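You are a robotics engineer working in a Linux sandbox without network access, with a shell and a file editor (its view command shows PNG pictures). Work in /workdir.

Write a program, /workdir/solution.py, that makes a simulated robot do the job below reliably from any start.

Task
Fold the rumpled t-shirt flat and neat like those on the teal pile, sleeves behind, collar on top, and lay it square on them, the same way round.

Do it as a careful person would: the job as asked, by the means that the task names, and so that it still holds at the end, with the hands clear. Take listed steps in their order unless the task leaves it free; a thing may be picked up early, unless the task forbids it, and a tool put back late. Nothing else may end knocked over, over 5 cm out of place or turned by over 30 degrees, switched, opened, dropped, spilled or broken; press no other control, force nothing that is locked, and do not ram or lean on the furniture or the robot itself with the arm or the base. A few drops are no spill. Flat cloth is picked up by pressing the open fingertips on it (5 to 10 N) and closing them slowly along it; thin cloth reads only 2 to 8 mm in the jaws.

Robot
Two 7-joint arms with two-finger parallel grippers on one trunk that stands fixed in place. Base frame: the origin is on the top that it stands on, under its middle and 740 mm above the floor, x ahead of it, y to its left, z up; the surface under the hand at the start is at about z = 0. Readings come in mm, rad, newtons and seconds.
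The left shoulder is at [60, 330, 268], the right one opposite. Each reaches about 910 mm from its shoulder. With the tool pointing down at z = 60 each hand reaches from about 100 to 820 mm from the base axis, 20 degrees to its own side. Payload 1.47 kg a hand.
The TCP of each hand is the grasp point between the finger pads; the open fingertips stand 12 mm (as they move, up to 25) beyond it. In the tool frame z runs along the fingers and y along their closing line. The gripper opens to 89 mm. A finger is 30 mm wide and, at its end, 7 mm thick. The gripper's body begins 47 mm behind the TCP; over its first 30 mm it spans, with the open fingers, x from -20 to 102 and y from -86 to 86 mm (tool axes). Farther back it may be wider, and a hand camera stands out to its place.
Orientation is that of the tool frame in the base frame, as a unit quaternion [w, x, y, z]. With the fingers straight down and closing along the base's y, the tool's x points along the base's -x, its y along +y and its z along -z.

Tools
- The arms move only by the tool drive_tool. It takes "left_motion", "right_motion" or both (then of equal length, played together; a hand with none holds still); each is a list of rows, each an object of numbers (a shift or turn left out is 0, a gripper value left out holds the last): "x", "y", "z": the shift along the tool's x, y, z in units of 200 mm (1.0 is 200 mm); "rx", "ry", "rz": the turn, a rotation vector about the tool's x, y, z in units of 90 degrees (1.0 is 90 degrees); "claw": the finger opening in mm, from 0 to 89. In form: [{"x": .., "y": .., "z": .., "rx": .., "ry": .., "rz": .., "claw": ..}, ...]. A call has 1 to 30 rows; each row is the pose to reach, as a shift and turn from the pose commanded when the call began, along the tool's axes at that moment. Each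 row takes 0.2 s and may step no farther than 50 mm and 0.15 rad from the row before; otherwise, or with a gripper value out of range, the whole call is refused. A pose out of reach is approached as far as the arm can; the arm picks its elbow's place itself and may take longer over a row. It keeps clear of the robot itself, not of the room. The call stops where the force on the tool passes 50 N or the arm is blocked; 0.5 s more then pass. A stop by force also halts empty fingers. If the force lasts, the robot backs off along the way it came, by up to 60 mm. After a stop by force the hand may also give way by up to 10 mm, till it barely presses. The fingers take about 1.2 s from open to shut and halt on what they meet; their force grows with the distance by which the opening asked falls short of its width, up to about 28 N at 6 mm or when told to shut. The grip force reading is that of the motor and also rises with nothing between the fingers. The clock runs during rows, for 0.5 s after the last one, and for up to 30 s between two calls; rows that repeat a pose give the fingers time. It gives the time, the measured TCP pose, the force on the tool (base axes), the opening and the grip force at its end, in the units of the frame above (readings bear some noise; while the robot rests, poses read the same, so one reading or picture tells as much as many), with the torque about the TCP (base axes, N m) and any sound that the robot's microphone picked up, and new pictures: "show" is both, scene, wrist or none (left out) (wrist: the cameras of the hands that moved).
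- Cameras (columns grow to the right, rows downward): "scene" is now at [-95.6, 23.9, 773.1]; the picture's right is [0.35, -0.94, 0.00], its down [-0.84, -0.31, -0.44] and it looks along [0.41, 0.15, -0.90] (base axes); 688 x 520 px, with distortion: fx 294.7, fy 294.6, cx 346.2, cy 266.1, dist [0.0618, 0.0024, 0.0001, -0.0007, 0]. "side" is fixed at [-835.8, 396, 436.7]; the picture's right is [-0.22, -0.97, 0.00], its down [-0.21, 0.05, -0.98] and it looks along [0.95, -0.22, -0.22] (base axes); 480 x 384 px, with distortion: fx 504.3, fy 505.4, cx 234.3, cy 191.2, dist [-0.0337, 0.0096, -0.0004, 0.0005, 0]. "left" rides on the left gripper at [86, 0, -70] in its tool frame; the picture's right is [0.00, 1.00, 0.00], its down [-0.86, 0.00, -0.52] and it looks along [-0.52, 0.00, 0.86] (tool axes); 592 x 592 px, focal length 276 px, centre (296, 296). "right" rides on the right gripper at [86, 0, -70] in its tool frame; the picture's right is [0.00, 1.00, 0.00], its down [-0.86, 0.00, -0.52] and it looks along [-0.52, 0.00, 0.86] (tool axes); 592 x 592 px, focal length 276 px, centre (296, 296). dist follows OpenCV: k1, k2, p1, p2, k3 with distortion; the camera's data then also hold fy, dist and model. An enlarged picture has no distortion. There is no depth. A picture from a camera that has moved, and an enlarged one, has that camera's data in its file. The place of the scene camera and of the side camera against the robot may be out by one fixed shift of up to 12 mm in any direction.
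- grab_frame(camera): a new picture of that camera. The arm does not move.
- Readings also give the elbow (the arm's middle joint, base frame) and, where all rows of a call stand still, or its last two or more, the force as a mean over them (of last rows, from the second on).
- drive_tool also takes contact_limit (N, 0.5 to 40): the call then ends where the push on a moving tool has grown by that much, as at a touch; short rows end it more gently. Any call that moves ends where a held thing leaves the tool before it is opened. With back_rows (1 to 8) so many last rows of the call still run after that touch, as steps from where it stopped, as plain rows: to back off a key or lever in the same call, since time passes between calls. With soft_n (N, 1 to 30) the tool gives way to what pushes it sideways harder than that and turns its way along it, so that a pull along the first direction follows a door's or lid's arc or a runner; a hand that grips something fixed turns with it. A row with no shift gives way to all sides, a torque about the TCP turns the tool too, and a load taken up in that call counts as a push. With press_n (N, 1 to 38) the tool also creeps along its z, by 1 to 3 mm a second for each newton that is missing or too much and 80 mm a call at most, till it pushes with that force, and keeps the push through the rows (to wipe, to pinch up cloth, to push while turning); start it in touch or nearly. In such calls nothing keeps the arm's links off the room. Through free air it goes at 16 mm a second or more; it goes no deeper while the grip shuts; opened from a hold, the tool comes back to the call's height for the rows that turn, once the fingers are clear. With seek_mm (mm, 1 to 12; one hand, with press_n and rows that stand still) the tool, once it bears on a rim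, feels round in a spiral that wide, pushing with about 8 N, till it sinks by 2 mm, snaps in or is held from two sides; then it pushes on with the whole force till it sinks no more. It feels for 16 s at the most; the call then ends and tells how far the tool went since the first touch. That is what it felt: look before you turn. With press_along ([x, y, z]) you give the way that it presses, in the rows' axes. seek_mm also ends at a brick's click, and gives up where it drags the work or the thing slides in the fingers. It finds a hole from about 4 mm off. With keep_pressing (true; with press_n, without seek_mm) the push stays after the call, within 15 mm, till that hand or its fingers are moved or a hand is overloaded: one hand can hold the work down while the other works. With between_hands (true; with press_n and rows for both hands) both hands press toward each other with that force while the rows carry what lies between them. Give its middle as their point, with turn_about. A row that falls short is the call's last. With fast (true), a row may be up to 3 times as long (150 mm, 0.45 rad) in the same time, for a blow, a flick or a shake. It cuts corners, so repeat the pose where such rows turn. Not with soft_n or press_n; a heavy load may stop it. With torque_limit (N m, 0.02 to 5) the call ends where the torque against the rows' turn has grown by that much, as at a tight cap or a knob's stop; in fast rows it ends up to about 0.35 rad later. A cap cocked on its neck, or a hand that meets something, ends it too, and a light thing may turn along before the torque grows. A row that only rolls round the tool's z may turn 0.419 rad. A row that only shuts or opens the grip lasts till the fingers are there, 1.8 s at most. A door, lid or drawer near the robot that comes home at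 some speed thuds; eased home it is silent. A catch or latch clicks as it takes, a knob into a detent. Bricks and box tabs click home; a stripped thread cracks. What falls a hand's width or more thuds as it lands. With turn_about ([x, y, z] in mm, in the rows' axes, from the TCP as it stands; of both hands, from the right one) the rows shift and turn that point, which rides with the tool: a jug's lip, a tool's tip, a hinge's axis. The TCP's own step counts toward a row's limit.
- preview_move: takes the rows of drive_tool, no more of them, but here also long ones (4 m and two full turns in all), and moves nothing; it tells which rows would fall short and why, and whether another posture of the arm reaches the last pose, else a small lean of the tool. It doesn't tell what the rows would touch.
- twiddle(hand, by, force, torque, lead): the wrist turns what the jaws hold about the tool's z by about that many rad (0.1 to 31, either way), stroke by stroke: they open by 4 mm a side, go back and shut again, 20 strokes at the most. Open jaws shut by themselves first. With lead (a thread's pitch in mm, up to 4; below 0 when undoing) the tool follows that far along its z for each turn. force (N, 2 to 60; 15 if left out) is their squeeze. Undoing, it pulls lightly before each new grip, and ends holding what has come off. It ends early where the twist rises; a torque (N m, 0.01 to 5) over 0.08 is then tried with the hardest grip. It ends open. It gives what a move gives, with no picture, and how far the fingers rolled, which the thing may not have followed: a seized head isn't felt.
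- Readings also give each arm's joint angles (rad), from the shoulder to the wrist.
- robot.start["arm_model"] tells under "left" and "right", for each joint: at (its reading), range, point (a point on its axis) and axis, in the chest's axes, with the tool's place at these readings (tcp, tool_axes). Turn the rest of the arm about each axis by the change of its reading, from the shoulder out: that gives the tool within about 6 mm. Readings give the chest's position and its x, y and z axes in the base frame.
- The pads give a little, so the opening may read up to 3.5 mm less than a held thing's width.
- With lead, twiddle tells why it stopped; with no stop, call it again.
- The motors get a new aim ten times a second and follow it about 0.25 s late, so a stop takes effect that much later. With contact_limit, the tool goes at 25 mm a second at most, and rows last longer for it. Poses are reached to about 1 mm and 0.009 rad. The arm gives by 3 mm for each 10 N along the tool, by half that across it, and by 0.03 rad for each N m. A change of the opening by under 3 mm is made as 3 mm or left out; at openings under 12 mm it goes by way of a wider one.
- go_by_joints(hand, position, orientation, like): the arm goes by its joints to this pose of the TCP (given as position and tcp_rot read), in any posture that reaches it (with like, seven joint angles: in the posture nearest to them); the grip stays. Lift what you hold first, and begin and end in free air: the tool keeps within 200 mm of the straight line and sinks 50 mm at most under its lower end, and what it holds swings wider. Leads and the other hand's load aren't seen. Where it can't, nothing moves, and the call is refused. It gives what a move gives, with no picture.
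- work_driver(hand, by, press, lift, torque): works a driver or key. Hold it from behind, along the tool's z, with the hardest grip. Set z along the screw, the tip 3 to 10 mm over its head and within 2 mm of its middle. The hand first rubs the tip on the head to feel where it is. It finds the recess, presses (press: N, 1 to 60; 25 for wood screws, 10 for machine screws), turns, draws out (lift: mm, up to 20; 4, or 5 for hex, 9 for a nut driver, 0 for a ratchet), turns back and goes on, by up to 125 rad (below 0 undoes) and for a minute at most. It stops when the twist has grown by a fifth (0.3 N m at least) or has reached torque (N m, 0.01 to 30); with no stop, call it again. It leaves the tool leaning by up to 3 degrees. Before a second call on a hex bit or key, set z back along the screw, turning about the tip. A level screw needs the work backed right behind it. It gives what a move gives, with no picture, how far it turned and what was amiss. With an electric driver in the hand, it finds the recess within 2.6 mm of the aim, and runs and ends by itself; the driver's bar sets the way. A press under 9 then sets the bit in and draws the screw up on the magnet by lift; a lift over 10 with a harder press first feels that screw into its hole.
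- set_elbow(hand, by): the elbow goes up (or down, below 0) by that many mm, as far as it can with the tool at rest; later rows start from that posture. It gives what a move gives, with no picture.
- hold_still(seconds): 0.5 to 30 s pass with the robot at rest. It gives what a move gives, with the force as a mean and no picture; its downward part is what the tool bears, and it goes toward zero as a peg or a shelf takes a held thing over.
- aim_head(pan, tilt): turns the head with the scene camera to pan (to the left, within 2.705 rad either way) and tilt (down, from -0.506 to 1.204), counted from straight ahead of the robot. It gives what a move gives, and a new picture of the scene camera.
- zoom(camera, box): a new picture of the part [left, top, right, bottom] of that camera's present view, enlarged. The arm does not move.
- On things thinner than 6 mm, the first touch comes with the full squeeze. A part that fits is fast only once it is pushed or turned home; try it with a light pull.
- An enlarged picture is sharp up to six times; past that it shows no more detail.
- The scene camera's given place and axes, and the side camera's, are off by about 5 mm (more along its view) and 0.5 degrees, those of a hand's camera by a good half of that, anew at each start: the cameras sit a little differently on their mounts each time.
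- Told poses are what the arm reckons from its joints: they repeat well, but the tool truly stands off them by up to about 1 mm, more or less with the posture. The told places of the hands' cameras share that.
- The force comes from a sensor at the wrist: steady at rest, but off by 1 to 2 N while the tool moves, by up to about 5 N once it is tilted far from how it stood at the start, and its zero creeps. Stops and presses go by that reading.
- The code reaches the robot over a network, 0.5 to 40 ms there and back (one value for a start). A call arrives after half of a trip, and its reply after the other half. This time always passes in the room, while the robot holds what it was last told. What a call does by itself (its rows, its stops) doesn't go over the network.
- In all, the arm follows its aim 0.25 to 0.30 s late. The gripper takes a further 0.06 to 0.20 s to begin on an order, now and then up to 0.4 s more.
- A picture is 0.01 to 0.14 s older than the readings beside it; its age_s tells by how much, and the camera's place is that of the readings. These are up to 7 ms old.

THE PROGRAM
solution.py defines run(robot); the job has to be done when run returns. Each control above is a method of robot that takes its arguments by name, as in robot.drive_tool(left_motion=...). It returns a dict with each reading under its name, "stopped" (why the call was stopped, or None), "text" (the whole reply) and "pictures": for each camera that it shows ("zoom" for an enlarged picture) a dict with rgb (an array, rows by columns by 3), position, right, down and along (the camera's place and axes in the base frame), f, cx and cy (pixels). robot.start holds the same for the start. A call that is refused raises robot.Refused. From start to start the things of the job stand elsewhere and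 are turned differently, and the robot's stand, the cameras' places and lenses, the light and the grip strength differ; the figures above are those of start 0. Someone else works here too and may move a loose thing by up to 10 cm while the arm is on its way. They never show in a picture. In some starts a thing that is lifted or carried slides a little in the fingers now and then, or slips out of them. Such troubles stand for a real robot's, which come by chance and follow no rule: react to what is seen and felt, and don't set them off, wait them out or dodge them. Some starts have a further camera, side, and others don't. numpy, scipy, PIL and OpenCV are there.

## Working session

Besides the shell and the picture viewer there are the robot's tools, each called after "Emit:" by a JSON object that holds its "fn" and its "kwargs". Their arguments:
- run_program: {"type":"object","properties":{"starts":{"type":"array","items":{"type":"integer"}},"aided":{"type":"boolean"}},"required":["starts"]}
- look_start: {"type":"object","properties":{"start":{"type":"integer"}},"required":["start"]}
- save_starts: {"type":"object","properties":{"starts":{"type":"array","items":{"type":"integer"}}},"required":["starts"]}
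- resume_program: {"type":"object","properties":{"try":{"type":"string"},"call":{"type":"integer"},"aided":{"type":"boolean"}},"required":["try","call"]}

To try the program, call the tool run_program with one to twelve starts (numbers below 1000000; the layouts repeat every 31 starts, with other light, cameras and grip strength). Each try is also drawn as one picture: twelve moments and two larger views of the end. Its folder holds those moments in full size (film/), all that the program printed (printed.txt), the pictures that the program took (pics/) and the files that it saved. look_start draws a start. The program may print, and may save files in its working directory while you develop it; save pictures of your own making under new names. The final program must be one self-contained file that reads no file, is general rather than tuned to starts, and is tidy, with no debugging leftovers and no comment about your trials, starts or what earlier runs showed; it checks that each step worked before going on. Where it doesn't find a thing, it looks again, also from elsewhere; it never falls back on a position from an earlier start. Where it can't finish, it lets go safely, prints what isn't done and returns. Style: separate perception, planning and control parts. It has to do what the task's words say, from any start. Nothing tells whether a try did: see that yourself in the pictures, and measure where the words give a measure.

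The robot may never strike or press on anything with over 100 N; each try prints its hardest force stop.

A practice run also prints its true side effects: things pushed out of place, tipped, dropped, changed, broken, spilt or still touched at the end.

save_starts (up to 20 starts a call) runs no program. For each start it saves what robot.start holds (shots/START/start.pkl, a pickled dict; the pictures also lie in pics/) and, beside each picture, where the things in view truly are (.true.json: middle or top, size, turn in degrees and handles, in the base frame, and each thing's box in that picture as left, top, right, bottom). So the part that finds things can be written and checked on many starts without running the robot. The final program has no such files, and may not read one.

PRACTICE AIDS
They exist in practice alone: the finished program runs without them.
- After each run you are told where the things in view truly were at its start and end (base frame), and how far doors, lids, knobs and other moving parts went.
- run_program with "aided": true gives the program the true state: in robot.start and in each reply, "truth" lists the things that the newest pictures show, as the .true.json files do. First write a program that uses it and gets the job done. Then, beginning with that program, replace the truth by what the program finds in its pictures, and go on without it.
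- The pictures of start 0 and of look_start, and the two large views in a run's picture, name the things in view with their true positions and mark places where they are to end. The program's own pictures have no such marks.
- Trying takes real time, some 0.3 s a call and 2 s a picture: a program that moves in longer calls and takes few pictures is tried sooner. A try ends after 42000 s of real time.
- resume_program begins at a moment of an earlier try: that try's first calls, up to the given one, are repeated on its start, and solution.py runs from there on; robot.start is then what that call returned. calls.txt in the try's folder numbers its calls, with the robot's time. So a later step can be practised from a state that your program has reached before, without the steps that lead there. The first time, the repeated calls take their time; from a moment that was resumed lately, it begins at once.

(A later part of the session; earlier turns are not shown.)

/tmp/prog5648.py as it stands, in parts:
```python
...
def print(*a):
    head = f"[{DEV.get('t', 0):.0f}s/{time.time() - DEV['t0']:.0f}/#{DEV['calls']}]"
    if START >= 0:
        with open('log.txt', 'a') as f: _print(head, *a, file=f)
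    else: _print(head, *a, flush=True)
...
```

View /workdir/view/a.png

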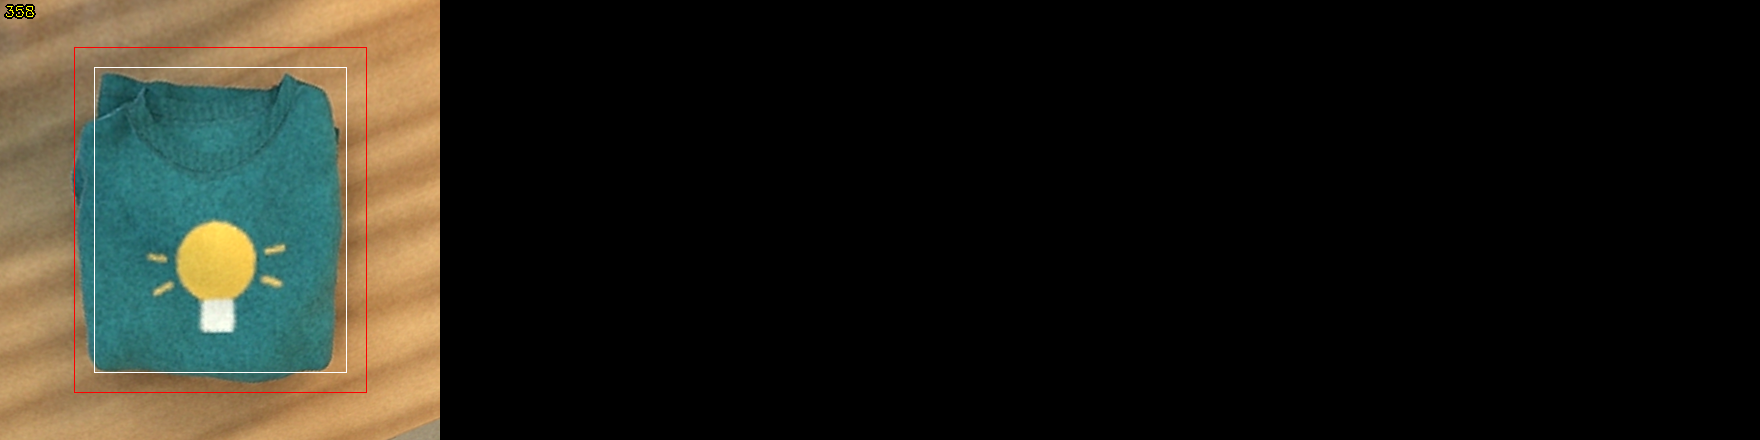

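```bash
cd /workdir; python - <<'E'
import importlib.util,sys
spec=importlib.util.spec_from_file_location('solution','solution.py'); m=importlib.util.module_from_spec(spec); sys.modules['solution']=m; spec.loader.exec_module(m); print('imports; run is',m.run)
E
wc -l solution.py; grep -n -i -E "open\(|pickle|DEV\b|MODEL\b|Proxy|truth|trial|debug|layout" solution.py; grep -n "print(" solution.py
echo; awk '$2>690 && $2<800' runs/024_start370/calls.txt | awk '{printf "%s %s %s; ",$1,$2,$4}'; echo; grep -n aim_head runs/024_start370/calls.txt
```

```text
imports; run is <function run at 0x7ff2be784d60>
1648 solution.py
501:        model, chest = start["arm_model"][hand], np.array(start["chest position"], float)
502:        self.zero, self.limits = np.array(model["at"]), np.array(model["range"])
503:        self.points, self.axes = np.array(model["point"]) + chest, unit(model["axis"])
504:        self.tcp = np.array(model["tcp"]) + chest
505:        self.tool = Rotation.from_matrix(np.array(model["tool_axes"]).T).as_matrix()
1596:            print("Folding again:", " and ".join(faults))
1618:        print("Step:", errand.name)
1631:                print("A step went wrong:", mishap)
1644:        print("Not done:", " and ".join(job.faults))
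1646:        print("The shirt lies folded on the pile.")
1648:        print("Not done: the pile is not back in its place.")

353 694.7 drive_tool; 354 695.5 drive_tool; 355 696.9 drive_tool; 356 699.5 drive_tool; 357 702.6 go_by_joints; 358 705.5 go_by_joints; 359 707.0 drive_tool; 360 707.1 grab_frame; 361 715.5 go_by_joints; 362 715.6 grab_frame; 363 717.5 drive_tool; 364 718.8 drive_tool; 365 720.9 go_by_joints; 366 722.3 drive_tool; 367 722.3 grab_frame; 368 729.1 go_by_joints; 369 732.0 go_by_joints; 370 732.0 grab_frame; 371 732.1 grab_frame; 372 734.1 drive_tool; 373 739.7 drive_tool; 374 743.4 drive_tool; 375 744.8 drive_tool; 376 745.9 aim_head; 377 749.2 drive_tool; 378 753.1 drive_tool; 379 753.8 drive_tool; 380 755.2 drive_tool; 381 757.0 drive_tool; 382 759.7 go_by_joints; 383 762.3 go_by_joints; 384 763.9 drive_tool; 385 763.9 grab_frame; 386 770.9 go_by_joints; 387 774.1 go_by_joints; 388 774.1 grab_frame; 389 774.1 grab_frame; 390 776.2 drive_tool; 391 781.4 drive_tool; 392 785.1 drive_tool; 393 786.4 drive_tool; 394 787.2 drive_tool; 395 788.3 aim_head; 396 790.6 drive_tool; 397 794.5 drive_tool; 398 795.5 drive_tool; 399 796.9 drive_tool; 400 798.7 drive_tool; 
87:87 175.9 s aim_head
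351:351 687.0 s aim_head
376:376 745.9 s aim_head
395:395 788.3 s aim_head
414:414 830.6 s aim_head
```

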